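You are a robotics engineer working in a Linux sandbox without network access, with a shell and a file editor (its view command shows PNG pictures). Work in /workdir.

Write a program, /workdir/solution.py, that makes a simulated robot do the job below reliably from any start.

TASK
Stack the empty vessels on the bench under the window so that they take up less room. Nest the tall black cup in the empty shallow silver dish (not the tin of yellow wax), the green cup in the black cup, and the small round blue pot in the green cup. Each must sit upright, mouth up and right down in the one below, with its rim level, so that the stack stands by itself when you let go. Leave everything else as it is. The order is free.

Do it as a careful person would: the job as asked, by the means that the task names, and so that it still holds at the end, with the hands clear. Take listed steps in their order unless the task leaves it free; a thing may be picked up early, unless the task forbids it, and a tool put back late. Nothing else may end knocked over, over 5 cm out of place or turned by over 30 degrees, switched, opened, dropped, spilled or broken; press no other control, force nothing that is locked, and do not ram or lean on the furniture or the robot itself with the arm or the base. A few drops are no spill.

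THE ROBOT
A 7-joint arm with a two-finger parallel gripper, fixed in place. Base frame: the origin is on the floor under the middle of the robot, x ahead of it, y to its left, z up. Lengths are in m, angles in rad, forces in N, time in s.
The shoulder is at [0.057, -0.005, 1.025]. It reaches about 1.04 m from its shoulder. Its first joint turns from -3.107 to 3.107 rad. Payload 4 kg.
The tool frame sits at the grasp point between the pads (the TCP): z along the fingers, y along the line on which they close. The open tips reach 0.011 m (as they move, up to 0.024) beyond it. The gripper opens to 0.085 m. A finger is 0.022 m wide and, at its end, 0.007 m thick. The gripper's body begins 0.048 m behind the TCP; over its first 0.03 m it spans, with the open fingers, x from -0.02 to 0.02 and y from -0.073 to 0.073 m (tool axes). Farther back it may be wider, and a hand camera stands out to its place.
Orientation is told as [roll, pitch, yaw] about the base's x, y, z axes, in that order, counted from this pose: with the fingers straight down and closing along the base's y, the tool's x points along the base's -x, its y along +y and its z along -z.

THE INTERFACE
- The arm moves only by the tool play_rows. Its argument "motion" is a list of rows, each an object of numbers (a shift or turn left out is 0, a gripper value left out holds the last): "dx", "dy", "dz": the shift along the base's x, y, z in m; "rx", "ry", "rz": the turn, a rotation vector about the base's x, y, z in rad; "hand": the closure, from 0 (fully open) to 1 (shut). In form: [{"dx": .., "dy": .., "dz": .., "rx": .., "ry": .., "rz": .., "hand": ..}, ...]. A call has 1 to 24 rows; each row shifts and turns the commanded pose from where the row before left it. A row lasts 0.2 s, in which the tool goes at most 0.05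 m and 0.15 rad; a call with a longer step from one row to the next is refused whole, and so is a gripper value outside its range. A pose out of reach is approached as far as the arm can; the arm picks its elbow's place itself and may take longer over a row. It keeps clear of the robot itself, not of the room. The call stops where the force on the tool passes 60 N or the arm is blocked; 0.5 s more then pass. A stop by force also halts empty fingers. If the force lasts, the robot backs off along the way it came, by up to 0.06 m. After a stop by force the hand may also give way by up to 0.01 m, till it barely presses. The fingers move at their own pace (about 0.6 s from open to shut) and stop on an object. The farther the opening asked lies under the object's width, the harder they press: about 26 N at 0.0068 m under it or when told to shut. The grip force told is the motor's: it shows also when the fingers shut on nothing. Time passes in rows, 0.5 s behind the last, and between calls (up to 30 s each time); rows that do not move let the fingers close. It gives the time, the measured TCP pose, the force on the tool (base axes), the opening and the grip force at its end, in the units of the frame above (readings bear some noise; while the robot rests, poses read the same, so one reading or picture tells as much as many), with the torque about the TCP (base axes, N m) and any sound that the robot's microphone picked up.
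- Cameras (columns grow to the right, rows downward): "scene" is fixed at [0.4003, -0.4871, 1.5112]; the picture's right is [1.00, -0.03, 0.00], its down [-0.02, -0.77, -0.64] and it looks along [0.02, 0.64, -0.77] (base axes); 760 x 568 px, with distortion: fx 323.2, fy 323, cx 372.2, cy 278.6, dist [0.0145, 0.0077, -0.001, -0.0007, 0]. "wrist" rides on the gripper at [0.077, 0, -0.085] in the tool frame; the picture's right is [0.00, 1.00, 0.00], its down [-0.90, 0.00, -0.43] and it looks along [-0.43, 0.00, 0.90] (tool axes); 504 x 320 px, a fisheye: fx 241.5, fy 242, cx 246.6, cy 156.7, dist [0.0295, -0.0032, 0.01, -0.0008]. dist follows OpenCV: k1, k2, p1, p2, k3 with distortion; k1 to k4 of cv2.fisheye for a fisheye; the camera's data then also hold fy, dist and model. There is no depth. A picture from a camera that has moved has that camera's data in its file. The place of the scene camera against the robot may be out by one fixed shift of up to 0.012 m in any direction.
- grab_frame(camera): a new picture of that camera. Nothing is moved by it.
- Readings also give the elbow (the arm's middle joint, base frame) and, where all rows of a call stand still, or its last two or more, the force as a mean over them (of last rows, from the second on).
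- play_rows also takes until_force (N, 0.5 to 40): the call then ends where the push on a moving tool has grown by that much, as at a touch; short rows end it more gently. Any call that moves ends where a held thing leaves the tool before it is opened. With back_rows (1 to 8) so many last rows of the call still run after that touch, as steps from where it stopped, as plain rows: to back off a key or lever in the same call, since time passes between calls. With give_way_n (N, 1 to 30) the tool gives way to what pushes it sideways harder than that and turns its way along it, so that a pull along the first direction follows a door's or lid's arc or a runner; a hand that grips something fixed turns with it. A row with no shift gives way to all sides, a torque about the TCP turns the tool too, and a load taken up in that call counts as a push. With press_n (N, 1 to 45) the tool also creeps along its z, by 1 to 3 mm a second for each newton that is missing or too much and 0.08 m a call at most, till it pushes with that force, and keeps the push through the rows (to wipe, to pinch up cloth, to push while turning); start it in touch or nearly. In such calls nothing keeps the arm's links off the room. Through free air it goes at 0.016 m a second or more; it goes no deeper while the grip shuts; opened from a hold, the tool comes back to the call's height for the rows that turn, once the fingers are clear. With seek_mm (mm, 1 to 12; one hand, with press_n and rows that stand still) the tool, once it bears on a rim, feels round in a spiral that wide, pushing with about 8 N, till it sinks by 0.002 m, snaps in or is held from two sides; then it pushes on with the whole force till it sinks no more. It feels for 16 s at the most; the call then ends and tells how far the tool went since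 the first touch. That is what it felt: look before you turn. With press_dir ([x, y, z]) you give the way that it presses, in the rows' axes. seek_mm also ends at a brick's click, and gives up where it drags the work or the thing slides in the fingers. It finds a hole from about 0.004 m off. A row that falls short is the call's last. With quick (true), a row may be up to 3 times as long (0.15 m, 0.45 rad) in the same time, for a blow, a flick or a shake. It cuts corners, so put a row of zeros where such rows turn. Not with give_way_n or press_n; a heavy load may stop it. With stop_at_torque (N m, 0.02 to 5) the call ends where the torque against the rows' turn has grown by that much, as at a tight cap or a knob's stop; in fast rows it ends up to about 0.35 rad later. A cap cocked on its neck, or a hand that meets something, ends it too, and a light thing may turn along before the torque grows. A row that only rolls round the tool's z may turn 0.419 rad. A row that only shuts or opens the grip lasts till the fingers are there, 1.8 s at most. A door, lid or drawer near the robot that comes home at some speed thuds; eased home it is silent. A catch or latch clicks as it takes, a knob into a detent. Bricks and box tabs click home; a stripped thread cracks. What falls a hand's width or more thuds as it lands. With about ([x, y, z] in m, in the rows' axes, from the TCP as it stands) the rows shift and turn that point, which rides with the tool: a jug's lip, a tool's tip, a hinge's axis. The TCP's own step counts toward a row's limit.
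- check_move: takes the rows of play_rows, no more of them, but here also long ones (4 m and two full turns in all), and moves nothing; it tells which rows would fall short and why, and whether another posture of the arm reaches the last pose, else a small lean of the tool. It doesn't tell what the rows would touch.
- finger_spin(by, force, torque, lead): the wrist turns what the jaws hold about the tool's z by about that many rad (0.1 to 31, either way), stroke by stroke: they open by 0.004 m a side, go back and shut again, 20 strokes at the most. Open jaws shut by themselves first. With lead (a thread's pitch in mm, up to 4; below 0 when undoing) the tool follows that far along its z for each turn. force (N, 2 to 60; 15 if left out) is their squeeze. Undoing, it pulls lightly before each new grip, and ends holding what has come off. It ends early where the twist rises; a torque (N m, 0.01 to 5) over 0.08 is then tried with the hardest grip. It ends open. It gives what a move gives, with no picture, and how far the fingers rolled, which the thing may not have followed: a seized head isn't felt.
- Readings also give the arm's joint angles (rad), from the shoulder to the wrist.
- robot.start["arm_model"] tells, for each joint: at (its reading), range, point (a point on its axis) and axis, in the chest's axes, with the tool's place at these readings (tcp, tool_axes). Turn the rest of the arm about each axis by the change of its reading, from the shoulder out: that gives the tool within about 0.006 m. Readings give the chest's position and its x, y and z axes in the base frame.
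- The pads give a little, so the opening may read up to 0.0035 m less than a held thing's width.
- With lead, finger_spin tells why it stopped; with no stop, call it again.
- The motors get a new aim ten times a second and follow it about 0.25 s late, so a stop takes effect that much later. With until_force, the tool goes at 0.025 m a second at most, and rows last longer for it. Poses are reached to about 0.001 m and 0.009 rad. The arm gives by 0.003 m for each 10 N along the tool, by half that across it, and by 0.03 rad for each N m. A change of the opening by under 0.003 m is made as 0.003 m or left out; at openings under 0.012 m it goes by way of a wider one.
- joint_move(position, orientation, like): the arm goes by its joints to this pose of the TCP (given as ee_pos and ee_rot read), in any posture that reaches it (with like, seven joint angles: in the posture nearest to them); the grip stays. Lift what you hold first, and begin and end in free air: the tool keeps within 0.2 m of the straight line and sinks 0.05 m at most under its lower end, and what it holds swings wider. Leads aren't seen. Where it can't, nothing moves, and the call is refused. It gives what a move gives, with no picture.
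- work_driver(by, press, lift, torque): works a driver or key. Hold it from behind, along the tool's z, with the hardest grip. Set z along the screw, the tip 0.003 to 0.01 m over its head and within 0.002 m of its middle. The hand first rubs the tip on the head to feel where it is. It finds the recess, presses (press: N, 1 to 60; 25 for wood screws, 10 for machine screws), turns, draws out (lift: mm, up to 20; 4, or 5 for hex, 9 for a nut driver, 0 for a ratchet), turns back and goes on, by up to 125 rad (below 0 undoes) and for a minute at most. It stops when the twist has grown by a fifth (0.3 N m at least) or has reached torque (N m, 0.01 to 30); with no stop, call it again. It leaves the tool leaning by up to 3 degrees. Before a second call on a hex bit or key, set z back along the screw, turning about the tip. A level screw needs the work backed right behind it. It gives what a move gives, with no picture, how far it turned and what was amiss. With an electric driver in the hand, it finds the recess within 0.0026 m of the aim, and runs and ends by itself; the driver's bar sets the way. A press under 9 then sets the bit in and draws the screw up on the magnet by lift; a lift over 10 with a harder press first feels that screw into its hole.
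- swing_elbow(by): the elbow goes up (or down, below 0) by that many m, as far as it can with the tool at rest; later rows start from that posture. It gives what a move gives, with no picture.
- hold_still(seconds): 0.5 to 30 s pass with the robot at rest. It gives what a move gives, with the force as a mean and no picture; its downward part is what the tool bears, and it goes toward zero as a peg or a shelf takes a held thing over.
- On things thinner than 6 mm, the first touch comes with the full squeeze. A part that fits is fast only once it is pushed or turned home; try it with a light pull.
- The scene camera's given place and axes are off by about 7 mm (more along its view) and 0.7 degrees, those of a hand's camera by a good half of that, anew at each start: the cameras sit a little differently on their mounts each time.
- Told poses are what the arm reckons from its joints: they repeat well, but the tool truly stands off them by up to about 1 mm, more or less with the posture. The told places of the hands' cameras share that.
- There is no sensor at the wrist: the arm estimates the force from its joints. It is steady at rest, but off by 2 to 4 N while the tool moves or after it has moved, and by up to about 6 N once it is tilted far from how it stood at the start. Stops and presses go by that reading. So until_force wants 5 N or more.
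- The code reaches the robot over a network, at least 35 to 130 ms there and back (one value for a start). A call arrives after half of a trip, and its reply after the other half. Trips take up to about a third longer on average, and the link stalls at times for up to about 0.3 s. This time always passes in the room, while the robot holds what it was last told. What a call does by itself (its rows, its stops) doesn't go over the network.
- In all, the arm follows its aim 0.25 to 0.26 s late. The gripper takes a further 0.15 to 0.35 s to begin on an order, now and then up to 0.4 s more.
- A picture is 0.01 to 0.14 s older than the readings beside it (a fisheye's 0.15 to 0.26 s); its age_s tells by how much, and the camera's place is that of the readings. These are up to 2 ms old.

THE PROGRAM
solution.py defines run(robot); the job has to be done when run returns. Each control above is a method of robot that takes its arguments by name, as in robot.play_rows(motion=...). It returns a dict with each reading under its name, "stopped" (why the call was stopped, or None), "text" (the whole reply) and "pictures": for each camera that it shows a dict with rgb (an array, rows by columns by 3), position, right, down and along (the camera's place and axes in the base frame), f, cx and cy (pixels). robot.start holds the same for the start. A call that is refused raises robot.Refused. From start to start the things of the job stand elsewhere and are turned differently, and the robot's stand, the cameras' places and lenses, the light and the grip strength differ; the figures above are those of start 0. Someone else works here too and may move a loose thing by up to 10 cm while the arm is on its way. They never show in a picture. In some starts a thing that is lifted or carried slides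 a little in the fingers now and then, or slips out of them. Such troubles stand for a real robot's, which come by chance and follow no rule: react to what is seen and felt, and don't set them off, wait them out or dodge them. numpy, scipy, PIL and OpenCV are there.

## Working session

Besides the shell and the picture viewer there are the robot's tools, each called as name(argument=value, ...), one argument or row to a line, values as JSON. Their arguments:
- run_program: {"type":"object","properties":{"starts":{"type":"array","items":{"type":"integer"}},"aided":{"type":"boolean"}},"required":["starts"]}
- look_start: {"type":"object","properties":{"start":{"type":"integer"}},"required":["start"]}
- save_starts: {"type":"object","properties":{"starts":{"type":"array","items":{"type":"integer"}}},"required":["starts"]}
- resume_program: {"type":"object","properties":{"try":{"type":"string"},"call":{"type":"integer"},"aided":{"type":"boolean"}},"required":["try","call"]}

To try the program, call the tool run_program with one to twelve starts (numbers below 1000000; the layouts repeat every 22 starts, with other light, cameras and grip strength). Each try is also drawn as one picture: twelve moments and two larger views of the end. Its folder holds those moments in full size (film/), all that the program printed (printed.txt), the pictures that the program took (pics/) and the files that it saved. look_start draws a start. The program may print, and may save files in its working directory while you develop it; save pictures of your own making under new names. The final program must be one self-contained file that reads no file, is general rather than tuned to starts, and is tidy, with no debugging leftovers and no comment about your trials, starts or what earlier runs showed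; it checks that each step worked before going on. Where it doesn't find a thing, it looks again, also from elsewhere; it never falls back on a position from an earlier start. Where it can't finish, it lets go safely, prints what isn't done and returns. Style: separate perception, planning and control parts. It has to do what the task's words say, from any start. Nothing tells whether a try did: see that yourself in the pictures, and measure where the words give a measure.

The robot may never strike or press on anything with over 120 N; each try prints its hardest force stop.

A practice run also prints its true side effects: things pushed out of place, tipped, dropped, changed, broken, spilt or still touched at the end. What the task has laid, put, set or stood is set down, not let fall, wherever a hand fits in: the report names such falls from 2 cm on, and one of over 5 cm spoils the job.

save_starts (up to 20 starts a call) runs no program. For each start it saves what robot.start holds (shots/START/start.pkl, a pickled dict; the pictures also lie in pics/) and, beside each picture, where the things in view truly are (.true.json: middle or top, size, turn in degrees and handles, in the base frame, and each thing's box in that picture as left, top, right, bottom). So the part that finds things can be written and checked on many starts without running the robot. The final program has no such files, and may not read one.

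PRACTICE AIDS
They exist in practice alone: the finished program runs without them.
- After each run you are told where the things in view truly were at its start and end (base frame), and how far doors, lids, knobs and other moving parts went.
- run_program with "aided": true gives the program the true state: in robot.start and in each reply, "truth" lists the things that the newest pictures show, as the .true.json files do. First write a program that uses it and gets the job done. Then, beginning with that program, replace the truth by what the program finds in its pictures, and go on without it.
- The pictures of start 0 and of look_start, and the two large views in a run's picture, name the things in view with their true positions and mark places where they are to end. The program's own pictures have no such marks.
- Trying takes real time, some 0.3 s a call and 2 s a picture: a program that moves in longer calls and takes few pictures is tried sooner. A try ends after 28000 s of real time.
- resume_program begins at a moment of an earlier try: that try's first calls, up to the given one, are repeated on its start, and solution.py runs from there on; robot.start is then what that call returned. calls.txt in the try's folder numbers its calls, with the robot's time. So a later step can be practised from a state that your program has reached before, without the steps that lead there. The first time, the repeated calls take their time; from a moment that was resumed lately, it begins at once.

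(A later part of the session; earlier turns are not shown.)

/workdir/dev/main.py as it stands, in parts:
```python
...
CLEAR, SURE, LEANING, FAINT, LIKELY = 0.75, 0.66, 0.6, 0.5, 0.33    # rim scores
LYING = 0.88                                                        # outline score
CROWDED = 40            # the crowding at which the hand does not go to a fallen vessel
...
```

```bash
cd /workdir && cat dev/wrap.py dev/exp9.py dev/ev.sh dev/sh2.py dev/t32.py; ls runs | tail -30
```

```text
# ---- development logging
import pickle as _pk, time as _tm
_run = run
_EV = []
_NM = {'mixing cup': BLACK, 'hard oil dish': DISH, 'plaster cup': GREEN, 'back box': BLUE}
class _Spy:
    def __init__(s, r): s.r = r; s.start = r.start; s.Refused = r.Refused; s.truth = {}; s.last = r.start; s.pics = []; s.note(r.start)
    def note(s, rep):
        t = rep.get('truth') or []
        for x in (t.get('things', []) if isinstance(t, dict) else t): s.truth[x['name']] = x
        if 'ee_pos' in rep: s.last = rep
        return rep
    def __getattr__(s, n):
        def f(**k):
            rep = s.note(getattr(s.r, n)(**k)); l = s.last
            if n == 'grab_frame':
                import sys
                fr = sys._getframe(1); names = []
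                while fr: names.append(fr.f_code.co_name); fr = fr.f_back
                tag = [x for x in names if x not in ('picture', 'view', 'g', 'f')][:2]
                s.pics.append(dict(tag=' '.join(tag), cam=k['camera'], pic=rep['pictures'][k['camera']], p=np.array(l['ee_pos']), rot=l['ee_rot'], gap=l['finger_gap'], truth=dict(s.truth)))
                _EV.append(f"  pic {len(s.pics)-1} {tag}")
            else:
                _EV.append(f"  {n} t={l['clock']} p={l['ee_pos']} r={l['ee_rot']} gap={l['finger_gap']} gf={l['grasp_force']} F={l['wrist_force']} q={l['joint angles']} {(l['stopped'] or '')[:70]}")
            return rep
        return f
def _tr(v):
    for n, w in _NM.items():
        if w is v and n in _S.truth:
            t = _S.truth[n]; return np.array([*t['centre'][:2], t['centre'][2] + v.height / 2]), t['tilt']
    return None, None
def _log(name):
    f0 = globals()[name]
    def g(view, v, *a, **k):
        r = f0(view, v, *a, **k); t, tilt = _tr(v)
        c = r[1] if name == 'spot_rim' else r
        e = '' if t is None else f" err={np.round(1000 * (c - t), 1)} tilt={tilt}"
        _EV.append(f"    {name} {v.colour} {np.round(c, 4)} {(r[0] if name == 'spot_rim' else 0):.2f} {a[1:]}{k}{e}")
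        return r
    globals()[name] = g
_log('spot_rim'); _log('fit_rim')
_sl = spot_leaning
def spot_leaning(views, v, stack):
    f = _sl(views, v, stack); t, tilt = _tr(v)
    mid = f.rim - Rotation.from_rotvec(f.tilt * heading(f.direction + math.pi / 2)).apply(v.height / 2 * UP)
    msg = f"    leaning {v.colour} {f.score:.2f} tilt {math.degrees(f.tilt):.0f}/{tilt} dir {math.degrees(f.direction):.0f} err {None if t is None else np.round(1000 * (mid + v.height / 2 * UP - t))}"
    _EV.append(msg); print(msg); return f
def _meth(name):
    f0 = getattr(Job, name)
    def g(self, *a, **k):
        global _J
        _J = self
        _EV.append(f"{name} {[x.colour for x in a if isinstance(x, Vessel)]} truth " + ' '.join(f"{v.colour}{np.round(_tr(v)[0], 3)}/{_tr(v)[1]}" for v in VESSELS if _tr(v)[0] is not None))
        r = f0(self, *a, **k)
        if name == 'survey': _EV.append('  -> ' + ' '.join(f"{v.colour}{np.round(x, 3)}" for v, x in self.rims.items()))
        return r
    setattr(Job, name, g)
for _n in ('survey', 'inspect', 'pick', 'place', 'let_go', 'recover', 'settle', 'work_down', 'stand_up', 'right', 'set_down'): _meth(_n)
def run(robot):
    global _S
    _S = _Spy(robot)
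    try: _run(_S)
    finally:
        open('events.txt', 'w').write('\n'.join(_EV) + '\n')
        _pk.dump(_S.pics, open('log.pkl', 'wb')); np.save('mixer.npy', _J.mixer.outside)
        print('t', _S.last['clock'], 'pics', len(_S.pics))

# in-motion forced drops near the stack
_travel = Job.travel
_done = set()
_rng = []
def _drop(self, goal):
    v = self.held
    if not _rng: _rng.append(np.random.default_rng(int(abs(sum(_S.start['joint angles'])) * 1e4) + SEED))
    if v and v not in _done and v in WHICH:
        _done.add(v)
        d = _rng[0].uniform(*WHICH[v])
        way = route(self.arm.pose, goal, self.mixer, self.others(v), (v, self.hold))
        tgt = self.rims[self.stack[-1]]
        off = self.held_rim - self.arm.position
        rob = self.arm.robot; arm = self.arm
        class Inj:
            Refused = rob.Refused
            def play_rows(s, motion, **k):
                p = arm.position.copy(); end = goal.axes @ self.hold
                for i, r in enumerate(motion):
                    p = p + [r['dx'], r['dy'], r['dz']]
                    if apart(p + end, tgt) < d:
                        motion = [*motion[:i], *[{**r, 'hand': 1 - 0.016 / 0.085} for r in motion[i:i + 2]]]
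                        arm.reading = rob.play_rows(motion=motion, **k)
                        return {**arm.reading, 'stopped': 'test'}
                return rob.play_rows(motion=motion, **k)
        arm.robot = Inj()
        try: arm.follow(way, step=0.028)
        finally: arm.robot = rob
        arm.wait(1.0); arm.picture('wrist')
        print(f"DROP {v.colour} d={d:.3f} ->", np.round(_tr(v)[0] - at_height(tgt, 0.9 + v.height / 2), 3), _tr(v)[1])
        if COLLECT:
            self.let_go(v, at_height(self.held_rim, self.stack[-1].nested + v.height))
            b = bearing(self.rims[v]); n = len(_S.pics)
            self.sweep(*np.clip([b - 0.35, b + 0.35], *BEARINGS))
            self.travel(overhead_pose(self.rims[v])); self.view()
            _CASES.append(dict(v=v.colour, pics=list(range(n, len(_S.pics))), near=self.rims[v], tgt=tgt, cast=self.cast, he=self.height_error))
            _pk.dump(_CASES, open('cases.pkl', 'wb'))
            t, tilt = _tr(v)
            if tilt > 5 or t[2] > v.nested + 0.02: raise Stuck('case')
            self.rims[v] = t
        raise Setback("test")
    return _travel(self, goal)
Job.travel = _drop
_CASES = []
grep -v "^  pic" runs/$1/events.txt | sed 's/F=.*q=\[.*\]//; s/{.*}//; s/(0.[0-9]*,)//; s/  */ /g' | cut -c1-${2:-150}
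import sys,pickle,numpy as np,cv2
tiles=[]
for a in sys.argv[1:]:
    run,ids=a.split(':'); log=pickle.load(open(f'/workdir/runs/{run}/log.pkl','rb'))
    for i in ids.split(','):
        im=cv2.resize(np.ascontiguousarray(log[int(i)]['pic']['rgb']),(400,254),interpolation=cv2.INTER_AREA); cv2.putText(im,f'{run[9:]}:{i}',(150,15),0,0.5,(255,0,0),1); tiles.append(im)
while len(tiles)%3: tiles.append(np.zeros_like(tiles[0]))
cv2.imwrite('/workdir/dev/a.png',np.vstack([np.hstack(tiles[i:i+3]) for i in range(0,len(tiles),3)])[...,::-1])
import sys,glob,pickle,time
sys.path.insert(0,'/workdir/dev')
from main import *
exec(open('/workdir/dev/t30.py').read().split('tiles=[]')[0].split('from main import *')[1])
for run,col,ids in (('043_start105','black',range(10,27)),('041_start2019','black',range(10,14)),('041_start104','black',range(13,17)),('043_start102','green',[19,20,21,35])):
    log=pickle.load(open(f'runs/{run}/log.pkl','rb')); name,v=NM[col]
    c=dict(he=0,cast=np.ones(3)); c['cast']=mk([e for e in log if e['cam']=='wrist'][0],c).colour_cast()
    for i in ids:
        if log[i]['cam']!='wrist': continue
        t=log[i]['truth']; cen=np.array(t[name]['centre']); dish=at_height(t['hard oil dish']['centre'],DISH.standing); out=[]
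        for m in (None,(DISH,dish)):
            f=spot_lying([mk(log[i],c)],v,cen,0.3,m)
            if f.score>0.7: out.append(f"{m is not None} {f.score:.2f} {np.round(1000*(f.middle-cen))[:2]} {math.degrees(f.direction)%360:.0f}")
        if out: print(run,i,log[i]['tag'],out)
037_start2015
037_start2016
037_start2017
037_start2018
037_start2019
037_start2020
037_start2021
037_start2022
037_start2023
038_start2019
039_start2019
040_start2019
041_start100
041_start101
041_start102
041_start103
041_start104
041_start105
041_start106
041_start2019
042_start107
042_start108
042_start109
042_start110
042_start111
042_start112
043_start100
043_start101
043_start102
043_start105
```

```bash
cd /workdir && python3 dev/t32.py 2>&1 | tail -40
```

```text
043_start105 10 right advance ['True 0.73 [107. 202.] 102']
043_start105 11 sweep right ['True 0.83 [  3. -10.] 252']
043_start105 12 sweep right ['False 0.72 [117. 217.] 194', 'True 0.84 [-6. -1.] 244']
043_start105 13 glance inspect ['True 0.80 [113. 198.] 85']
043_start105 14 glance inspect ['False 0.80 [ 5. 13.] 231', 'True 0.88 [ 5. 11.] 239']
043_start105 18 sweep survey ['False 0.77 [-211. -162.] 146', 'True 0.77 [-211. -162.] 146']
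043_start105 21 sweep survey ['False 0.72 [66. 48.] 239']
043_start105 22 sweep survey ['True 0.88 [-3.  2.] 242']
041_start2019 10 sweep _drop ['False 0.76 [88. 67.] 14']
041_start2019 11 sweep _drop ['False 0.91 [ 4. -3.] 228', 'True 0.92 [ 4. -3.] 228']
041_start2019 13 _drop line_up ['False 0.79 [-102.  -91.] 280', 'True 0.79 [-102.  -91.] 280']
041_start104 14 sweep _drop ['False 0.80 [  8. -11.] 11', 'True 0.80 [  8. -11.] 11']
041_start104 15 sweep _drop ['False 0.85 [3. 4.] 88', 'True 0.85 [3. 4.] 88']
041_start104 16 _drop line_up ['False 0.87 [15. -1.] 96', 'True 0.87 [15. -1.] 96']
043_start102 19 right advance ['False 0.95 [-3.  4.] 241', 'True 0.95 [-3.  4.] 241']
043_start102 20 sweep right ['False 0.98 [-6. -2.] 241', 'True 0.98 [-6. -2.] 241']
043_start102 35 stand_up survey ['False 0.96 [-3. -1.] 241', 'True 0.96 [-3. -1.] 241']
```

```bash
cd /workdir && sed -i 's/^LYING = 0.88 /LYING = 0.82 /' dev/main.py && grep -n "^LYING" dev/main.py && (cat dev/main.py dev/wrap.py dev/exp9.py; echo "SEED=0; COLLECT=False; WHICH={BLACK:(0.03,0.1), GREEN:(0.02,0.07)}") > solution.py
```

```text
632:LYING = 0.82                                                        # outline score
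```

run_program(
  starts=[101,102,105,107,111,104],
  aided=true,
)

```text
start 101: the program ran to its end; ended at 208 s after 142 calls; force stops 0; side effects: none; picture: runs/044_start101/film.png
truly, at the start (base frame, m): mixing cup middle [0.438, 0.232, 0.955], turned 112.0 degrees; hard oil dish middle [0.413, 0.009, 0.918], turned -22.0 degrees; plaster cup middle [0.52, -0.289, 0.945], turned 7.0 degrees; back box middle [0.525, -0.456, 0.923], turned 28.0 degrees; mixer paddle middle [0.63, 0.25, 1.172], turned to 0.0 degrees (shut 0.0, open 360.0); filler mixer head middle [0.659, 0.25, 1.394], slid to 0.0 (shut 0.0, open 0.17); filler mixer speed dial middle [0.72, 0.172, 0.98], turned to 0.0 degrees (shut 0.0, open 150.0)
truly, at the end (base frame, m): mixing cup middle [0.418, 0.004, 0.959], turned 143.0 degrees; hard oil dish middle [0.419, 0.006, 0.918], turned -27.0 degrees; plaster cup middle [0.419, 0.004, 0.969], turned 40.0 degrees; back box middle [0.42, 0.007, 0.951], turned 104.0 degrees; oil brush middle [0.64, -0.19, 0.908], turned -86.0 degrees; mixer paddle middle [0.63, 0.25, 1.172], turned to 0.0 degrees (shut 0.0, open 360.0); filler mixer speed dial middle [0.72, 0.172, 0.98], turned to 0.0 degrees (shut 0.0, open 150.0)
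truly, parts that move: mixer paddle turns from 0 (shut) to 360 (open) degrees: 0 at the start, 0 to 0 on the way, 0 at the end; filler mixer head slides from 0 (shut) to 170 (open) mm: 0 at the start, 0 to 0 on the way, 0 at the end; filler mixer speed dial turns from 0 (shut) to 150 (open) degrees: 0 at the start, 0 to 0 on the way, 0 at the end; glass cleaner spray trigger turns from 0 (shut) to 20 (open) degrees: -0 at the start, -0 to -0 on the way, -0 at the end
DROP black d=0.042 -> [ 0.011 -0.017  0.074] 47
Trying again: test.
    leaning black 0.87 tilt 45/47 dir -73 err [ 3. -2. -5.]
DROP green d=0.044 -> [ 0.004 -0.007  0.155] 20
Trying again: test.
    leaning green 0.70 tilt 42/42 dir 104 err [-1. -1. -4.]
Done: the black cup in the silver dish.
Done: the green cup in the black cup.
Done: the blue pot in the green cup.
t 208.0 pics 38

start 102: the program ran to its end; ended at 298 s after 223 calls; force stops 0; side effects: none; picture: runs/044_start102/film.png
truly, at the start (base frame, m): mixing cup middle [0.443, 0.177, 0.955], turned -10.0 degrees; hard oil dish middle [0.574, 0.01, 0.918], turned -73.0 degrees; plaster cup middle [0.437, -0.173, 0.945], turned 131.0 degrees; back box middle [0.395, -0.383, 0.923], turned 1.0 degrees; mixer paddle middle [0.63, 0.2, 1.172], turned to 0.0 degrees (shut 0.0, open 360.0); filler mixer head middle [0.659, 0.2, 1.394], slid to 0.0 (shut 0.0, open 0.17)
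truly, at the end (base frame, m): mixing cup middle [0.573, 0.011, 0.959], turned 72.0 degrees; hard oil dish middle [0.576, 0.011, 0.918], turned -73.0 degrees; plaster cup middle [0.573, 0.011, 0.969], turned 175.0 degrees; back box middle [0.571, 0.013, 0.951], turned 53.0 degrees; mixer paddle middle [0.63, 0.2, 1.172], turned to 0.0 degrees (shut 0.0, open 360.0); filler mixer speed dial middle [0.72, 0.122, 0.98], turned to 0.0 degrees (shut 0.0, open 150.0); oil brush middle [0.64, -0.24, 0.908], turned -86.0 degrees
truly, parts that move: mixer paddle turns from 0 (shut) to 360 (open) degrees: 0 at the start, 0 to 0 on the way, 0 at the end; filler mixer head slides from 0 (shut) to 170 (open) mm: 0 at the start, 0 to 0 on the way, 0 at the end; filler mixer speed dial turns from 0 (shut) to 150 (open) degrees: 0 at the start, 0 to 0 on the way, 0 at the end; glass cleaner spray trigger turns from 0 (shut) to 20 (open) degrees: -0 at the start, -0 to -0 on the way, -0 at the end
DROP black d=0.044 -> [-0.037  0.018  0.091] 0
Trying again: test.
    leaning black 0.89 tilt 3/0 dir 35 err [-3. -2. -3.]
Trying again: the black cup does not go into the silver dish.
Trying again: the black cup does not go into the silver dish.
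DROP green d=0.054 -> [0.001 0.004 0.133] 31
Trying again: test.
    leaning green 0.65 tilt 32/31 dir 75 err [-4.  1. -4.]
Trying again: stopped in row 10: the held thing left the tool; the commanded pose is now the measured one.
Done: the black cup in the silver dish.
Done: the green cup in the black cup.
Done: the blue pot in the green cup.
t 298.1 pics 61

start 105: the program ran to its end; ended at 289 s after 213 calls; force stops 0; side effects: beaker tipped; picture: runs/044_start105/film.png
truly, at the start (base frame, m): mixing cup middle [0.278, 0.291, 0.955], turned 137.0 degrees; hard oil dish middle [0.429, 0.445, 0.918], turned 175.0 degrees; plaster cup middle [0.473, 0.175, 0.945], turned -168.0 degrees; back box middle [0.614, 0.094, 0.923], turned 54.0 degrees; mixer paddle middle [0.304, 0.587, 1.172], turned to 0.0 degrees (shut 0.0, open 360.0); filler mixer head middle [0.325, 0.608, 1.394], slid to 0.0 (shut 0.0, open 0.17)
truly, at the end (base frame, m): mixing cup middle [0.352, 0.329, 0.95], turned 147.0 degrees; hard oil dish middle [0.429, 0.446, 0.918], turned 174.0 degrees; plaster cup middle [0.473, 0.175, 0.945], turned -168.0 degrees; back box middle [0.614, 0.094, 0.923], turned 54.0 degrees
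truly, parts that move: mixer paddle turns from 0 (shut) to 360 (open) degrees: 0 at the start, 0 to 0 on the way, 0 at the end; filler mixer head slides from 0 (shut) to 170 (open) mm: 0 at the start, 0 to 0 on the way, 0 at the end; filler mixer speed dial turns from 0 (shut) to 150 (open) degrees: 0 at the start, 0 to 0 on the way, 0 at the end
DROP black d=0.069 -> [-0.04  -0.043  0.094] 6
Trying again: test.
    leaning black 0.43 tilt 64/85 dir 131 err [101. 125.  13.]
Trying again: the black cup is not where it was.
Trying again: the black cup is not where it was.
Trying again: the black cup is not where it was.
Stopping: can't make out the black cup.
Not done: the black cup in the silver dish.
Not done: the green cup in the black cup.
Not done: the blue pot in the green cup.
t 289.3 pics 91

start 107: the program ran to its end; ended at 108 s after 80 calls; force stops 0; side effects: none; picture: runs/044_start107/film.png
truly, at the start (base frame, m): mixing cup middle [0.349, 0.297, 0.955], turned -139.0 degrees; hard oil dish middle [0.493, 0.044, 0.918], turned -41.0 degrees; plaster cup middle [0.455, -0.161, 0.945], turned 111.0 degrees; back box middle [0.342, -0.294, 0.923], turned 162.0 degrees; mixer paddle middle [0.58, 0.25, 1.172], turned to 0.0 degrees (shut 0.0, open 360.0); filler mixer head middle [0.609, 0.25, 1.394], slid to 0.0 (shut 0.0, open 0.17); filler mixer speed dial middle [0.67, 0.172, 0.98], turned to 0.0 degrees (shut 0.0, open 150.0); oil brush middle [0.59, -0.19, 0.908], turned -86.0 degrees
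truly, at the end (base frame, m): mixing cup middle [0.251, -0.155, 0.055], turned 34.0 degrees; hard oil dish middle [0.493, 0.043, 0.918], turned -41.0 degrees; plaster cup middle [0.455, -0.161, 0.945], turned 111.0 degrees; back box middle [0.342, -0.294, 0.923], turned 162.0 degrees
truly, parts that move: mixer paddle turns from 0 (shut) to 360 (open) degrees: 0 at the start, 0 to 0 on the way, 0 at the end; filler mixer head slides from 0 (shut) to 170 (open) mm: 0 at the start, 0 to 0 on the way, 0 at the end; filler mixer speed dial turns from 0 (shut) to 150 (open) degrees: 0 at the start, 0 to 0 on the way, 0 at the end; paint shaker stop button slides from 0 (shut) to 3 (open) mm: -0 at the start, -0 to -0 on the way, -0 at the end; paint shaker timer dial turns from 0 (shut) to 120 (open) degrees: 0 at the start, 0 to 0 on the way, 0 at the end; paint shaker start button slides from 0 (shut) to 3 (open) mm: -0 at the start, -0 to -0 on the way, -0 at the end
Trying again: the fingers met the rim of the black cup.
DROP black d=0.094 -> [-0.036  0.044  0.091] 2
Trying again: test.
    leaning black 0.22 tilt 46/0 dir -18 err [213. 203. 881.]
Stopping: can't find the black cup.
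Not done: the black cup in the silver dish.
Not done: the green cup in the black cup.
Not done: the blue pot in the green cup.
t 107.9 pics 30

start 111: the program ran to its end; ended at 403 s after 297 calls; force stops 0; side effects: none; picture: runs/044_start111/film.png
truly, at the start (base frame, m): mixing cup middle [0.31, 0.424, 0.955], turned -114.0 degrees; hard oil dish middle [0.247, 0.279, 0.918], turned -46.0 degrees; plaster cup middle [0.433, 0.127, 0.945], turned -121.0 degrees; back box middle [0.585, -0.018, 0.923], turned -47.0 degrees; mixer paddle middle [0.198, 0.622, 1.172], turned to 0.0 degrees (shut 0.0, open 360.0); filler mixer head middle [0.219, 0.643, 1.394], slid to 0.0 (shut 0.0, open 0.17); oil brush middle [0.516, 0.318, 0.908], turned -41.0 degrees
truly, at the end (base frame, m): mixing cup middle [0.235, 0.247, 0.959], turned -100.0 degrees; hard oil dish middle [0.234, 0.248, 0.918], turned -56.0 degrees; plaster cup middle [0.235, 0.248, 0.969], turned 131.0 degrees; back box middle [0.233, 0.248, 0.951], turned 3.0 degrees; oil brush middle [0.516, 0.318, 0.908], turned -41.0 degrees; filler mixer speed dial middle [0.317, 0.631, 0.98], turned to 0.0 degrees (shut 0.0, open 150.0)
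truly, parts that move: mixer paddle turns from 0 (shut) to 360 (open) degrees: 0 at the start, 0 to 0 on the way, 0 at the end; filler mixer head slides from 0 (shut) to 170 (open) mm: 0 at the start, 0 to 0 on the way, 0 at the end; filler mixer speed dial turns from 0 (shut) to 150 (open) degrees: 0 at the start, 0 to 0 on the way, 0 at the end; glass cleaner spray trigger turns from 0 (shut) to 20 (open) degrees: -0 at the start, -0 to -0 on the way, -0 at the end
DROP black d=0.095 -> [0.027 0.058 0.092] 10
Trying again: test.
    leaning black 0.48 tilt 65/85 dir -142 err [-107. -242.   26.]
Trying again: the black cup is not where it was.
Trying again: the black cup hangs askew.
Trying again: the silver dish is not where it was.
DROP green d=0.064 -> [ 0.029 -0.015  0.162] 16
Trying again: test.
    leaning green 0.45 tilt 18/84 dir -70 err [-17.  -0.  29.]
Trying again: the blue pot slid to the finger tips.
Done: the black cup in the silver dish.
Done: the green cup in the black cup.
Done: the blue pot in the green cup.
t 403.5 pics 100

start 104: the program ran to its end; ended at 184 s after 141 calls; force stops 0; side effects: beaker tipped; picture: runs/044_start104/film.png
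truly, at the start (base frame, m): mixing cup middle [0.416, 0.446, 0.955], turned 173.0 degrees; hard oil dish middle [0.361, 0.061, 0.918], turned -40.0 degrees; plaster cup middle [0.374, -0.193, 0.945], turned 56.0 degrees; back box middle [0.322, -0.368, 0.923], turned 4.0 degrees; mixer paddle middle [0.58, 0.25, 1.172], turned to 0.0 degrees (shut 0.0, open 360.0); filler mixer head middle [0.609, 0.25, 1.394], slid to 0.0 (shut 0.0, open 0.17); paint shaker timer dial middle [0.46, 0.682, 1.075], turned to 0.0 degrees (shut 0.0, open 120.0); paint shaker stop button middle [0.466, 0.658, 0.99], slid to -0.0 (shut 0.0, open 0.003); filler mixer speed dial middle [0.67, 0.172, 0.98], turned to 0.0 degrees (shut 0.0, open 150.0)
truly, at the end (base frame, m): mixing cup middle [0.345, 0.234, 0.95], turned -170.0 degrees; hard oil dish middle [0.361, 0.061, 0.918], turned -40.0 degrees; plaster cup middle [0.374, -0.193, 0.945], turned 56.0 degrees; back box middle [0.322, -0.368, 0.923], turned 4.0 degrees
truly, parts that move: mixer paddle turns from 0 (shut) to 360 (open) degrees: 0 at the start, 0 to 0 on the way, 0 at the end; filler mixer head slides from 0 (shut) to 170 (open) mm: 0 at the start, 0 to 0 on the way, 0 at the end; paint shaker timer dial turns from 0 (shut) to 120 (open) degrees: 0 at the start, 0 to 0 on the way, 0 at the end; paint shaker stop button slides from 0 (shut) to 3 (open) mm: -0 at the start, -0 to -0 on the way, -0 at the end; filler mixer speed dial turns from 0 (shut) to 150 (open) degrees: 0 at the start, 0 to 0 on the way, 0 at the end; paint shaker start button slides from 0 (shut) to 3 (open) mm: -0 at the start, -0 to -0 on the way, -0 at the end; paint shaker door turns from 0 (shut) to 110 (open) degrees: 0 at the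 start, 0 to 0 on the way, 0 at the end
DROP black d=0.091 -> [-0.018  0.172  0.05 ] 85
Trying again: test.
    leaning black 0.47 tilt 26/85 dir 102 err [ 28. -82. -32.]
Stopping: can't make out the black cup.
Not done: the black cup in the silver dish.
Not done: the green cup in the black cup.
Not done: the blue pot in the green cup.
t 184.4 pics 58
```

```bash
cd /workdir && sh dev/ev.sh 044_start104 170 | awk '/^right/{f=1} f' | grep -v "^  play_rows\|^  joint" | head -70; grep "^  pic" runs/044_start104/events.txt | tail -48 | tr '\n' ' '
```

```text
right ['black'] truth silver[0.361 0.061 0.936]/0 black[0.345 0.234 1.005]/85 green[ 0.374 -0.193 0.99 ]/0 blue[ 0.322 -0.368 0.946]/0
 play_rows t=48.8 p=[0.3385, 0.0618, 1.1566] r=[-0.089, 0.0, 2.705] gap=0.0159 gf=0.0 
 play_rows t=50.3 p=[0.3483, 0.012, 1.1557] r=[-0.08, 0.0, 2.861] gap=0.0299 gf=0.0 
 play_rows t=51.1 p=[0.3675, -0.0155, 1.1558] r=[-0.005, -0.001, 2.847] gap=0.0299 gf=0.1 
 play_rows t=54.3 p=[0.366, -0.0155, 1.2201] r=[0.002, -0.002, 1.534] gap=0.0299 gf=0.1 
 play_rows t=56.2 p=[0.3592, 0.0609, 1.2204] r=[0.004, 0.007, 1.782] gap=0.0299 gf=0.1 
 leaning black 0.47 tilt 26/85 dir 102 err [ 28. -82. -32.]
inspect ['black'] truth silver[0.361 0.061 0.936]/0 black[0.345 0.234 1.005]/85 green[ 0.374 -0.193 0.99 ]/0 blue[ 0.322 -0.368 0.946]/0
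 play_rows t=64.8 p=[0.395, 0.0738, 1.1196] r=[0.082, -0.005, 0.716] gap=0.0299 gf=0.0 
 spot_rim black [0.2613 0.0488 1.01 ] 0.28 err=[ -83.7 -185.2 5. ] tilt=85
 play_rows t=67.4 p=[0.3384, 0.1699, 1.1603] r=[-0.002, -0.001, 1.951] gap=0.0299 gf=0.1 
 spot_rim black [0.3513 0.2088 1.01 ] 0.26 err=[ 6.3 -25.2 5. ] tilt=85
survey [] truth silver[0.361 0.061 0.936]/0 black[0.345 0.234 1.005]/85 green[ 0.374 -0.193 0.99 ]/0 blue[ 0.322 -0.368 0.946]/0
 play_rows t=68.8 p=[0.3446, 0.1106, 1.1601] r=[0.004, 0.002, 1.786] gap=0.0299 gf=0.1 
 play_rows t=70.0 p=[0.3457, 0.1096, 1.2198] r=[-0.003, 0.002, 1.946] gap=0.0299 gf=0.1 
 play_rows t=70.8 p=[0.3313, 0.1385, 1.2198] r=[0.003, -0.003, 2.051] gap=0.0299 gf=0.0 
 play_rows t=74.7 p=[0.2503, -0.2472, 1.2202] r=[-0.004, 0.005, 0.687] gap=0.0299 gf=0.1 
 play_rows t=75.4 p=[0.2501, -0.2475, 1.2204] r=[0.002, -0.003, 0.67] gap=0.0299 gf=0.0 
 play_rows t=77.4 p=[0.3194, -0.1704, 1.2198] r=[0.004, 0.0, 1.009] gap=0.0299 gf=0.1 
 play_rows t=78.6 p=[0.3597, -0.07, 1.2194] r=[-0.002, 0.005, 1.366] gap=0.0299 gf=0.0 
 play_rows t=79.8 p=[0.3643, 0.0344, 1.2204] r=[-0.005, -0.001, 1.7] gap=0.0299 gf=0.0 
 play_rows t=81.2 p=[0.333, 0.1357, 1.2201] r=[0.004, 0.0, 2.039] gap=0.0299 gf=0.0 
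 play_rows t=83.2 p=[0.2712, 0.2202, 1.2198] r=[0.0, 0.0, 2.381] gap=0.0299 gf=0.0 
 play_rows t=84.4 p=[0.1803, 0.2794, 1.2203] r=[0.004, -0.003, 2.73] gap=0.0299 gf=0.1 
 play_rows t=87.7 p=[0.0797, 0.3037, 1.2198] r=[-0.007, 0.005, 3.072] gap=0.0299 gf=0.0 
stand_up ['black'] truth silver[0.361 0.061 0.936]/0 black[0.345 0.234 1.005]/85 green[ 0.374 -0.193 0.99 ]/0 blue[ 0.322 -0.368 0.946]/0
 play_rows t=93.0 p=[0.0627, 0.3119, 1.1004] r=[0.003, -0.007, 2.929] gap=0.0299 gf=0.0 
 spot_rim black [0.1249 0.282 1.01 ] 0.07 err=[-220.1 48. 5. ] tilt=85
 play_rows t=96.2 p=[0.1351, 0.2722, 1.0248] r=[0.001, -0.004, -2.058] gap=0.0499 gf=0.1 
 play_rows t=98.0 p=[0.1342, 0.2721, 0.994] r=[0.0, 0.007, -2.068] gap=0.0499 gf=0.0 
 play_rows t=99.8 p=[0.1345, 0.272, 1.1004] r=[0.0, 0.009, -2.07] gap=0.0499 gf=0.0 
 -> blue[ 0.328 -0.368 0.945] green[ 0.382 -0.19 0.99 ] silver[0.363 0.062 0.936] black[0.159 0.318 1.01 ]
 play_rows t=104.5 p=[0.2111, 0.3202, 1.1193] r=[0.084, -0.003, 1.611] gap=0.0299 gf=0.0 
 spot_rim black [0.176 0.1969 1.01 ] 0.31 err=[-169. -37.1 5. ] tilt=85
 play_rows t=107.2 p=[0.1016, 0.335, 1.1606] r=[-0.002, -0.002, 2.836] gap=0.0299 gf=0.0 
 spot_rim black [0.138 0.2449 1.01 ] 0.35 err=[-207. 10.9 5. ] tilt=85
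 fit_rim black [0.1445 0.2444 1.0208] 0.00 () err=[-200.5 10.4 15.8] tilt=85
 spot_rim black [0.1455 0.2474 1.0208] 0.28 err=[-199.5 13.4 15.8] tilt=85
survey [] truth silver[0.361 0.061 0.936]/0 black[0.345 0.234 1.005]/85 green[ 0.374 -0.193 0.99 ]/0 blue[ 0.322 -0.368 0.946]/0
 play_rows t=110.2 p=[0.3448, 0.1097, 1.1606] r=[0.004, 0.0, 1.515] gap=0.0299 gf=0.0 
 play_rows t=111.8 p=[0.345, 0.1108, 1.2196] r=[-0.002, -0.002, 1.953] gap=0.0299 gf=0.0 
 play_rows t=113.4 p=[0.3318, 0.1378, 1.2202] r=[-0.002, 0.007, 2.045] gap=0.0299 gf=0.0 
 joint_move t=116.3 p=[0.3326, 0.1376, 1.2202] r=[0.005, 0.002, 2.046] gap=0.0299 gf=0.0 
 play_rows t=120.3 p=[0.2496, -0.2479, 1.2206] r=[-0.004, -0.002, 0.669] gap=0.0299 gf=0.2 
 play_rows t=121.8 p=[0.2492, -0.2479, 1.2197] r=[-0.004, -0.003, 0.669] gap=0.0299 gf=0.1 
 play_rows t=123.2 p=[0.32, -0.1681, 1.2193] r=[0.004, 0.005, 1.014] gap=0.0299 gf=0.1 
 play_rows t=124.6 p=[0.3594, -0.0714, 1.2209] r=[-0.001, -0.002, 1.353] gap=0.0299 gf=0.0 
 play_rows t=125.8 p=[0.3647, 0.0349, 1.2194] r=[0.002, 0.005, 1.707] gap=0.0299 gf=0.1 
 play_rows t=127.2 p=[0.3338, 0.1355, 1.2206] r=[0.0, -0.003, 2.033] gap=0.0299 gf=0.1 
 play_rows t=128.5 p=[0.2692, 0.221, 1.2196] r=[0.003, 0.0, 2.391] gap=0.0299 gf=0.1 
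 play_rows t=129.8 p=[0.1822, 0.2778, 1.22] r=[-0.002, -0.005, 2.722] gap=0.0299 gf=0.0 
 play_rows t=132.1 p=[0.0786, 0.3048, 1.2197] r=[-0.003, 0.004, 3.07] gap=0.0299 gf=0.1 
stand_up ['black'] truth silver[0.361 0.061 0.936]/0 black[0.345 0.234 1.005]/85 green[ 0.374 -0.193 0.99 ]/0 blue[ 0.322 -0.368 0.946]/0
 -> blue[ 0.328 -0.368 0.945] green[ 0.382 -0.19 0.99 ] silver[0.363 0.062 0.936] black[ 0.148 -0.228 1.01 ]
 play_rows t=141.2 p=[0.2908, -0.1527, 1.1209] r=[0.066, 0.0, 0.263] gap=0.0299 gf=0.1 
 play_rows t=143.6 p=[0.1088, -0.2626, 1.1207] r=[0.091, -0.003, -0.836] gap=0.0299 gf=0.0 
 spot_rim black [ 0.157 -0.221 1.01 ] 0.44 err=[-188. -455. 5.] tilt=85
 fit_rim black [ 0.1646 -0.2224 0.99 ] 0.00 () err=[-180.4 -456.4 -15. ] tilt=85
 spot_rim black [ 0.1636 -0.2254 0.99 ] 0.55 err=[-181.4 -459.4 -15. ] tilt=85
 play_rows t=146.8 p=[0.212, -0.1958, 1.1603] r=[-0.009, 0.004, 0.435] gap=0.0299 gf=0.1 
 spot_rim black [ 0.11 -0.194 1.01 ] 0.26 err=[-235. -428. 5.] tilt=85
survey [] truth silver[0.361 0.061 0.936]/0 black[0.345 0.234 1.005]/85 green[ 0.374 -0.193 0.99 ]/0 blue[ 0.322 -0.368 0.946]/0
 play_rows t=150.1 p=[0.3444, 0.1097, 1.1602] r=[0.005, -0.007, 1.789] gap=0.0299 gf=0.0 
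 play_rows t=151.2 p=[0.3455, 0.1097, 1.2196] r=[-0.002, 0.0, 1.95] gap=0.0299 gf=0.0 
 play_rows t=152.0 p=[0.3315, 0.138, 1.2192] r=[0.006, 0.007, 2.047] gap=0.0299 gf=0.1 
 joint_move t=155.5 p=[0.3312, 0.1379, 1.2194] r=[-0.002, -0.002, 2.045] gap=0.0299 gf=0.0 
 play_rows t=159.5 p=[0.2508, -0.2473, 1.2196] r=[0.002, 0.0, 0.681] gap=0.0299 gf=0.0 
 play_rows t=160.4 p=[0.2491, -0.2481, 1.2196] r=[0.003, 0.0, 0.672] gap=0.0299 gf=0.2 
 play_rows t=162.4 p=[0.3198, -0.1697, 1.2205] r=[-0.002, 0.002, 1.007] gap=0.0299 gf=0.2 
 play_rows t=163.6 p=[0.36, -0.0699, 1.2195] r=[0.0, 0.002, 1.365] gap=0.0299 gf=0.0 
  pic 10 ['glance', 'pick']   pic 11 ['check_hold', 'pick']   pic 12 ['_drop', 'line_up']   pic 13 ['right', 'advance']   pic 14 ['sweep', 'right']   pic 15 ['sweep', 'right']   pic 16 ['glance', 'inspect']   pic 17 ['glance', 'inspect']   pic 18 ['survey', 'inspect']   pic 19 ['sweep', 'survey']   pic 20 ['sweep', 'survey']   pic 21 ['sweep', 'survey']   pic 22 ['sweep', 'survey']   pic 23 ['sweep', 'survey']   pic 24 ['sweep', 'survey']   pic 25 ['sweep', 'survey']   pic 26 ['sweep', 'survey']   pic 27 ['sweep', 'survey']   pic 28 ['sweep', 'survey']   pic 29 ['stand_up', 'survey']   pic 30 ['glance', 'inspect']   pic 31 ['glance', 'inspect']   pic 32 ['survey', 'inspect']   pic 33 ['sweep', 'survey']   pic 34 ['sweep', 'survey']   pic 35 ['sweep', 'survey']   pic 36 ['sweep', 'survey']   pic 37 ['sweep', 'survey']   pic 38 ['sweep', 'survey']   pic 39 ['sweep', 'survey']   pic 40 ['sweep', 'survey']   pic 41 ['sweep', 'survey']   pic 42 ['sweep', 'survey']   pic 43 ['glance', 'inspect']   pic 44 ['glance', 'inspect']   pic 45 ['survey', 'inspect']   pic 46 ['sweep', 'survey']   pic 47 ['sweep', 'survey']   pic 48 ['sweep', 'survey']   pic 49 ['sweep', 'survey']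   pic 50 ['sweep', 'survey']   pic 51 ['sweep', 'survey']   pic 52 ['sweep', 'survey']   pic 53 ['sweep', 'survey']   pic 54 ['sweep', 'survey']   pic 55 ['sweep', 'survey']   pic 56 ['glance', 'inspect']   pic 57 ['glance', 'inspect'] 
```

```bash
cd /workdir && sh dev/ev.sh 044_start105 170 | awk '/^right/{f=1} f' | grep -v "^  play_rows\|^  joint" | head -90; grep "^  pic" runs/044_start105/events.txt | tail -82 | tr '\n' ' '
```

```text
right ['black'] truth silver[0.429 0.446 0.936]/0 black[0.352 0.329 1.005]/85 green[0.473 0.175 0.99 ]/0 blue[0.614 0.094 0.946]/0
 play_rows t=41.1 p=[0.4414, 0.3728, 1.1562] r=[-0.094, 0.005, -2.763] gap=0.0153 gf=0.0 
 play_rows t=42.4 p=[0.4572, 0.3949, 1.1555] r=[-0.082, 0.0, -2.771] gap=0.0303 gf=0.0 
 play_rows t=44.5 p=[0.3094, 0.1747, 1.1556] r=[-0.002, 0.005, -2.918] gap=0.0303 gf=0.2 
 play_rows t=47.2 p=[0.3105, 0.174, 1.2199] r=[0.0, -0.003, 2.183] gap=0.0303 gf=0.0 
 play_rows t=48.5 p=[0.2577, 0.2326, 1.2207] r=[0.004, 0.002, 2.436] gap=0.0303 gf=0.1 
 leaning black 0.43 tilt 64/85 dir 131 err [101. 125. 13.]
inspect ['black'] truth silver[0.429 0.446 0.936]/0 black[0.352 0.329 1.005]/85 green[0.473 0.175 0.99 ]/0 blue[0.614 0.094 0.946]/0
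 play_rows t=57.2 p=[0.457, 0.3939, 1.1241] r=[-0.084, -0.004, -2.768] gap=0.0303 gf=0.0 
 spot_rim black [0.4732 0.4528 1.014 ] 0.29 err=[121.2 123.8 9. ] tilt=85
 play_rows t=60.5 p=[0.3787, 0.4624, 1.163] r=[0.004, 0.004, 2.431] gap=0.0303 gf=0.0 
 spot_rim black [0.4252 0.4348 1.014 ] 0.17 err=[ 73.2 105.8 9. ] tilt=85
survey [] truth silver[0.429 0.446 0.936]/0 black[0.352 0.329 1.005]/85 green[0.473 0.175 0.99 ]/0 blue[0.614 0.094 0.946]/0
 play_rows t=63.9 p=[0.0787, 0.3041, 1.1636] r=[-0.002, -0.005, 2.965] gap=0.0303 gf=0.0 
 play_rows t=66.8 p=[0.0794, 0.3042, 1.221] r=[-0.007, -0.002, 3.073] gap=0.0303 gf=0.1 
 play_rows t=71.6 p=[0.249, -0.249, 1.2202] r=[0.007, 0.002, 0.63] gap=0.0303 gf=0.0 
 play_rows t=72.4 p=[0.2497, -0.2468, 1.2205] r=[-0.002, 0.0, 0.668] gap=0.0303 gf=0.0 
 play_rows t=74.4 p=[0.3199, -0.1697, 1.2194] r=[0.0, 0.003, 1.01] gap=0.0303 gf=0.1 
 play_rows t=75.7 p=[0.3608, -0.07, 1.22] r=[-0.005, 0.002, 1.362] gap=0.0303 gf=0.0 
 play_rows t=77.0 p=[0.3634, 0.0349, 1.2198] r=[0.002, -0.003, 1.703] gap=0.0303 gf=0.1 
 play_rows t=78.3 p=[0.3331, 0.1352, 1.2201] r=[0.0, 0.002, 2.038] gap=0.0303 gf=0.2 
 play_rows t=80.4 p=[0.2708, 0.2206, 1.2204] r=[0.002, -0.002, 2.384] gap=0.0303 gf=0.1 
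 play_rows t=81.8 p=[0.1817, 0.2785, 1.2204] r=[0.006, 0.001, 2.73] gap=0.0303 gf=0.1 
 play_rows t=83.6 p=[0.0785, 0.3045, 1.2197] r=[-0.007, 0.002, 3.068] gap=0.0303 gf=0.1 
stand_up ['black'] truth silver[0.429 0.446 0.936]/0 black[0.352 0.329 1.005]/85 green[0.473 0.175 0.99 ]/0 blue[0.614 0.094 0.946]/0
 -> green[0.476 0.176 0.99 ] blue[0.62 0.098 0.945] silver[0.438 0.444 0.936] black[ 0.218 -0.182 1.014]
 play_rows t=91.8 p=[0.1672, -0.194, 1.1235] r=[-0.086, -0.005, 1.812] gap=0.0303 gf=0.1 
 spot_rim black [ 0.317 -0.167 1.014] 0.41 err=[ -35. -496. 9.] tilt=85
 fit_rim black [ 0.309 -0.1771 1.0276] 0.00 () err=[ -43. -506.1 22.6] tilt=85
 spot_rim black [ 0.306 -0.1761 1.0276] 0.37 err=[ -46. -505.1 22.6] tilt=85
 play_rows t=94.0 p=[0.2717, -0.1931, 1.1245] r=[-0.086, 0.003, 2.086] gap=0.0303 gf=0.0 
 spot_rim black [ 0.382 -0.158 1.014] 0.50 err=[ 30. -487. 9.] tilt=85
 fit_rim black [ 0.3792 -0.1652 1.0236] 0.00 () err=[ 27.2 -494.2 18.6] tilt=85
 spot_rim black [ 0.3802 -0.1642 1.0236] 0.49 err=[ 28.2 -493.2 18.6] tilt=85
 play_rows t=95.1 p=[0.3392, -0.1885, 1.1234] r=[-0.077, -0.003, 2.197] gap=0.0303 gf=0.0 
 spot_rim black [ 0.439 -0.153 1.014] 0.52 err=[ 87. -482. 9.] tilt=85
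 fit_rim black [ 0.4393 -0.152 1.0124] 0.00 () err=[ 87.3 -481. 7.4] tilt=85
 spot_rim black [ 0.4403 -0.153 1.0124] 0.52 err=[ 88.3 -482. 7.4] tilt=85
 play_rows t=96.2 p=[0.3994, -0.1868, 1.1242] r=[-0.087, -0.002, 2.274] gap=0.0303 gf=0.1 
 spot_rim black [ 0.476 -0.164 1.014] 0.33 err=[ 124. -493. 9.] tilt=85
 fit_rim black [ 0.4778 -0.1529 0.9972] 0.00 () err=[ 125.8 -481.9 -7.8] tilt=85
 spot_rim black [ 0.4768 -0.1559 0.9972] 0.34 err=[ 124.8 -484.9 -7.8] tilt=85
 play_rows t=98.8 p=[0.4966, -0.1079, 1.1642] r=[0.0, 0.002, 1.208] gap=0.0303 gf=0.1 
 spot_rim black [ 0.379 -0.143 1.014] 0.60 err=[ 27. -472. 9.] tilt=85
 fit_rim black [ 0.3706 -0.1379 0.9932] 0.00 () err=[ 18.6 -466.9 -11.8] tilt=85
 spot_rim black [ 0.3716 -0.1409 0.9932] 0.76 err=[ 19.6 -469.9 -11.8] tilt=85
pick ['black'] truth silver[0.429 0.446 0.936]/0 black[0.352 0.329 1.005]/85 green[0.473 0.175 0.99 ]/0 blue[0.614 0.094 0.946]/0
 play_rows t=102.2 p=[0.3267, -0.1729, 1.0469] r=[-0.087, 0.002, 2.243] gap=0.0303 gf=0.0 
 spot_rim black [ 0.4376 -0.1649 0.9932] 0.50 err=[ 85.6 -493.9 -11.8] tilt=85
 fit_rim black [ 0.4357 -0.1615 0.9928] 0.00 () err=[ 83.7 -490.5 -12.2] tilt=85
 spot_rim black [ 0.4367 -0.1645 0.9928] 0.50 err=[ 84.7 -493.5 -12.2] tilt=85
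recover [] truth silver[0.429 0.446 0.936]/0 black[0.352 0.329 1.005]/85 green[0.473 0.175 0.99 ]/0 blue[0.614 0.094 0.946]/0
 play_rows t=103.1 p=[0.3266, -0.173, 1.0469] r=[-0.087, 0.002, 2.243] gap=0.0303 gf=0.1 
 play_rows t=104.2 p=[0.3264, -0.1736, 1.0802] r=[-0.087, 0.002, 2.243] gap=0.0303 gf=0.1 
inspect ['black'] truth silver[0.429 0.446 0.936]/0 black[0.352 0.329 1.005]/85 green[0.473 0.175 0.99 ]/0 blue[0.614 0.094 0.946]/0
 play_rows t=105.6 p=[0.3851, -0.1703, 1.1025] r=[-0.086, 0.0, 1.744] gap=0.0303 gf=0.0 
 spot_rim black [ 0.4487 -0.1465 0.9928] 0.48 err=[ 96.7 -475.5 -12.2] tilt=85
 fit_rim black [ 0.4444 -0.1476 1.0016] 0.00 () err=[ 92.4 -476.6 -3.4] tilt=85
 spot_rim black [ 0.4454 -0.1486 1.0016] 0.49 err=[ 93.4 -477.6 -3.4] tilt=85
 play_rows t=108.1 p=[0.4688, -0.0906, 1.143] r=[0.005, 0.002, 1.227] gap=0.0303 gf=0.2 
 spot_rim black [ 0.3577 -0.1295 0.9928] 0.61 err=[ 5.7 -458.5 -12.2] tilt=85
 fit_rim black [ 0.3511 -0.1245 0.972 ] 0.00 () err=[ -0.9 -453.5 -33. ] tilt=85
 spot_rim black [ 0.3501 -0.1275 0.972 ] 0.78 err=[ -1.9 -456.5 -33. ] tilt=85
pick ['black'] truth silver[0.429 0.446 0.936]/0 black[0.352 0.329 1.005]/85 green[0.473 0.175 0.99 ]/0 blue[0.614 0.094 0.946]/0
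 play_rows t=110.2 p=[0.294, -0.1357, 1.0254] r=[-0.089, -0.005, 1.754] gap=0.0303 gf=0.0 
 spot_rim black [ 0.3781 -0.1315 0.972 ] 0.52 err=[ 26.1 -460.5 -33. ] tilt=85
 fit_rim black [ 0.3909 -0.1278 0.964 ] 0.00 () err=[ 38.9 -456.8 -41. ] tilt=85
 spot_rim black [ 0.3879 -0.1268 0.964 ] 0.47 err=[ 35.9 -455.8 -41. ] tilt=85
recover [] truth silver[0.429 0.446 0.936]/0 black[0.352 0.329 1.005]/85 green[0.473 0.175 0.99 ]/0 blue[0.614 0.094 0.946]/0
 play_rows t=111.0 p=[0.2949, -0.135, 1.0249] r=[-0.089, -0.003, 1.754] gap=0.0303 gf=0.0 
 play_rows t=112.2 p=[0.2949, -0.1353, 1.0813] r=[-0.091, -0.002, 1.754] gap=0.0303 gf=0.1 
inspect ['black'] truth silver[0.429 0.446 0.936]/0 black[0.352 0.329 1.005]/85 green[0.473 0.175 0.99 ]/0 blue[0.614 0.094 0.946]/0
 play_rows t=113.6 p=[0.3406, -0.1129, 1.0793] r=[-0.082, 0.005, 1.291] gap=0.0303 gf=0.1 
 spot_rim black [ 0.4039 -0.1128 0.964 ] 0.48 err=[ 51.9 -441.8 -41. ] tilt=85
 fit_rim black [ 0.4045 -0.1145 0.9712] 0.00 () err=[ 52.5 -443.5 -33.8] tilt=85
 spot_rim black [ 0.4035 -0.1135 0.9712] 0.48 err=[ 51.5 -442.5 -33.8] tilt=85
 play_rows t=115.1 p=[0.4221, -0.0548, 1.114] r=[-0.002, -0.009, 1.271] gap=0.0303 gf=0.1 
 spot_rim black [ 0.3209 -0.1018 0.964 ] 0.51 err=[ -31.1 -430.8 -41. ] tilt=85
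 fit_rim black [ 0.3125 -0.0986 0.9432] 0.00 () err=[ -39.5 -427.6 -61.8] tilt=85
 spot_rim black [ 0.3155 -0.0996 0.9432] 0.67 err=[ -36.5 -428.6 -61.8] tilt=85
pick ['black'] truth silver[0.429 0.446 0.936]/0 black[0.352 0.329 1.005]/85 green[0.473 0.175 0.99 ]/0 blue[0.614 0.094 0.946]/0
 play_rows t=118.2 p=[0.2581, -0.0834, 0.9969] r=[-0.084, 0.001, 1.288] gap=0.0303 gf=0.1 
 spot_rim black [ 0.3255 -0.0836 0.9432] 0.43 err=[ -26.5 -412.6 -61.8] tilt=85
 fit_rim black [ 0.3222 -0.0884 0.9348] 0.00 () err=[ -29.8 -417.4 -70.2] tilt=85
 spot_rim black [ 0.3232 -0.0854 0.9348] 0.36 err=[ -28.8 -414.4 -70.2] tilt=85
recover [] truth silver[0.429 0.446 0.936]/0 black[0.352 0.329 1.005]/85 green[0.473 0.175 0.99 ]/0 blue[0.614 0.094 0.946]/0
 play_rows t=119.0 p=[0.258, -0.0834, 0.9968] r=[-0.084, 0.001, 1.288] gap=0.0303 gf=0.0 
 play_rows t=120.6 p=[0.2582, -0.0832, 1.0801] r=[-0.084, 0.001, 1.288] gap=0.0303 gf=0.0 
inspect ['black'] truth silver[0.429 0.446 0.936]/0 black[0.352 0.329 1.005]/85 green[0.473 0.175 0.99 ]/0 blue[0.614 0.094 0.946]/0
 play_rows t=123.0 p=[0.2892, -0.1206, 1.08] r=[-0.085, 0.002, 2.359] gap=0.0303 gf=0.1 
  pic 9 ['_drop', 'line_up']   pic 10 ['right', 'advance']   pic 11 ['sweep', 'right']   pic 12 ['sweep', 'right']   pic 13 ['glance', 'inspect']   pic 14 ['glance', 'inspect']   pic 15 ['survey', 'inspect']   pic 16 ['sweep', 'survey']   pic 17 ['sweep', 'survey']   pic 18 ['sweep', 'survey']   pic 19 ['sweep', 'survey']   pic 20 ['sweep', 'survey']   pic 21 ['sweep', 'survey']   pic 22 ['sweep', 'survey']   pic 23 ['sweep', 'survey']   pic 24 ['sweep', 'survey']   pic 25 ['glance', 'inspect']   pic 26 ['glance', 'inspect']   pic 27 ['glance', 'inspect']   pic 28 ['glance', 'inspect']   pic 29 ['glance', 'inspect']   pic 30 ['glance', 'pick']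   pic 31 ['glance', 'inspect']   pic 32 ['glance', 'inspect']   pic 33 ['glance', 'pick']   pic 34 ['glance', 'inspect']   pic 35 ['glance', 'inspect']   pic 36 ['glance', 'pick']   pic 37 ['glance', 'inspect']   pic 38 ['glance', 'inspect']   pic 39 ['glance', 'inspect']   pic 40 ['survey', 'inspect']   pic 41 ['sweep', 'survey']   pic 42 ['sweep', 'survey']   pic 43 ['sweep', 'survey']   pic 44 ['sweep', 'survey']   pic 45 ['sweep', 'survey']   pic 46 ['sweep', 'survey']   pic 47 ['sweep', 'survey']   pic 48 ['sweep', 'survey']   pic 49 ['sweep', 'survey']   pic 50 ['sweep', 'survey']   pic 51 ['stand_up', 'survey']   pic 52 ['glance', 'inspect']   pic 53 ['glance', 'inspect']   pic 54 ['glance', 'inspect']   pic 55 ['glance', 'inspect']   pic 56 ['glance', 'inspect']   pic 57 ['survey', 'inspect']   pic 58 ['sweep', 'survey']   pic 59 ['sweep', 'survey']   pic 60 ['sweep', 'survey']   pic 61 ['sweep', 'survey']   pic 62 ['sweep', 'survey']   pic 63 ['sweep', 'survey']   pic 64 ['sweep', 'survey']   pic 65 ['sweep', 'survey']   pic 66 ['sweep', 'survey']   pic 67 ['sweep', 'survey']   pic 68 ['stand_up', 'survey']   pic 69 ['glance', 'inspect']   pic 70 ['glance', 'inspect']   pic 71 ['glance', 'inspect']   pic 72 ['glance', 'inspect']   pic 73 ['glance', 'inspect']   pic 74 ['survey', 'inspect']   pic 75 ['sweep', 'survey']   pic 76 ['sweep', 'survey']   pic 77 ['sweep', 'survey']   pic 78 ['sweep', 'survey']   pic 79 ['sweep', 'survey']   pic 80 ['sweep', 'survey']   pic 81 ['sweep', 'survey']   pic 82 ['sweep', 'survey']   pic 83 ['sweep', 'survey']   pic 84 ['sweep', 'survey']   pic 85 ['stand_up', 'survey']   pic 86 ['glance', 'inspect']   pic 87 ['glance', 'inspect']   pic 88 ['glance', 'inspect']   pic 89 ['glance', 'inspect']   pic 90 ['glance', 'inspect'] 
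```

```bash
cd /workdir && python3 dev/sh2.py 044_start104:15,24,25,26,29,17 044_start105:12,14,22,29,32,51
```

```text
(no output)
```

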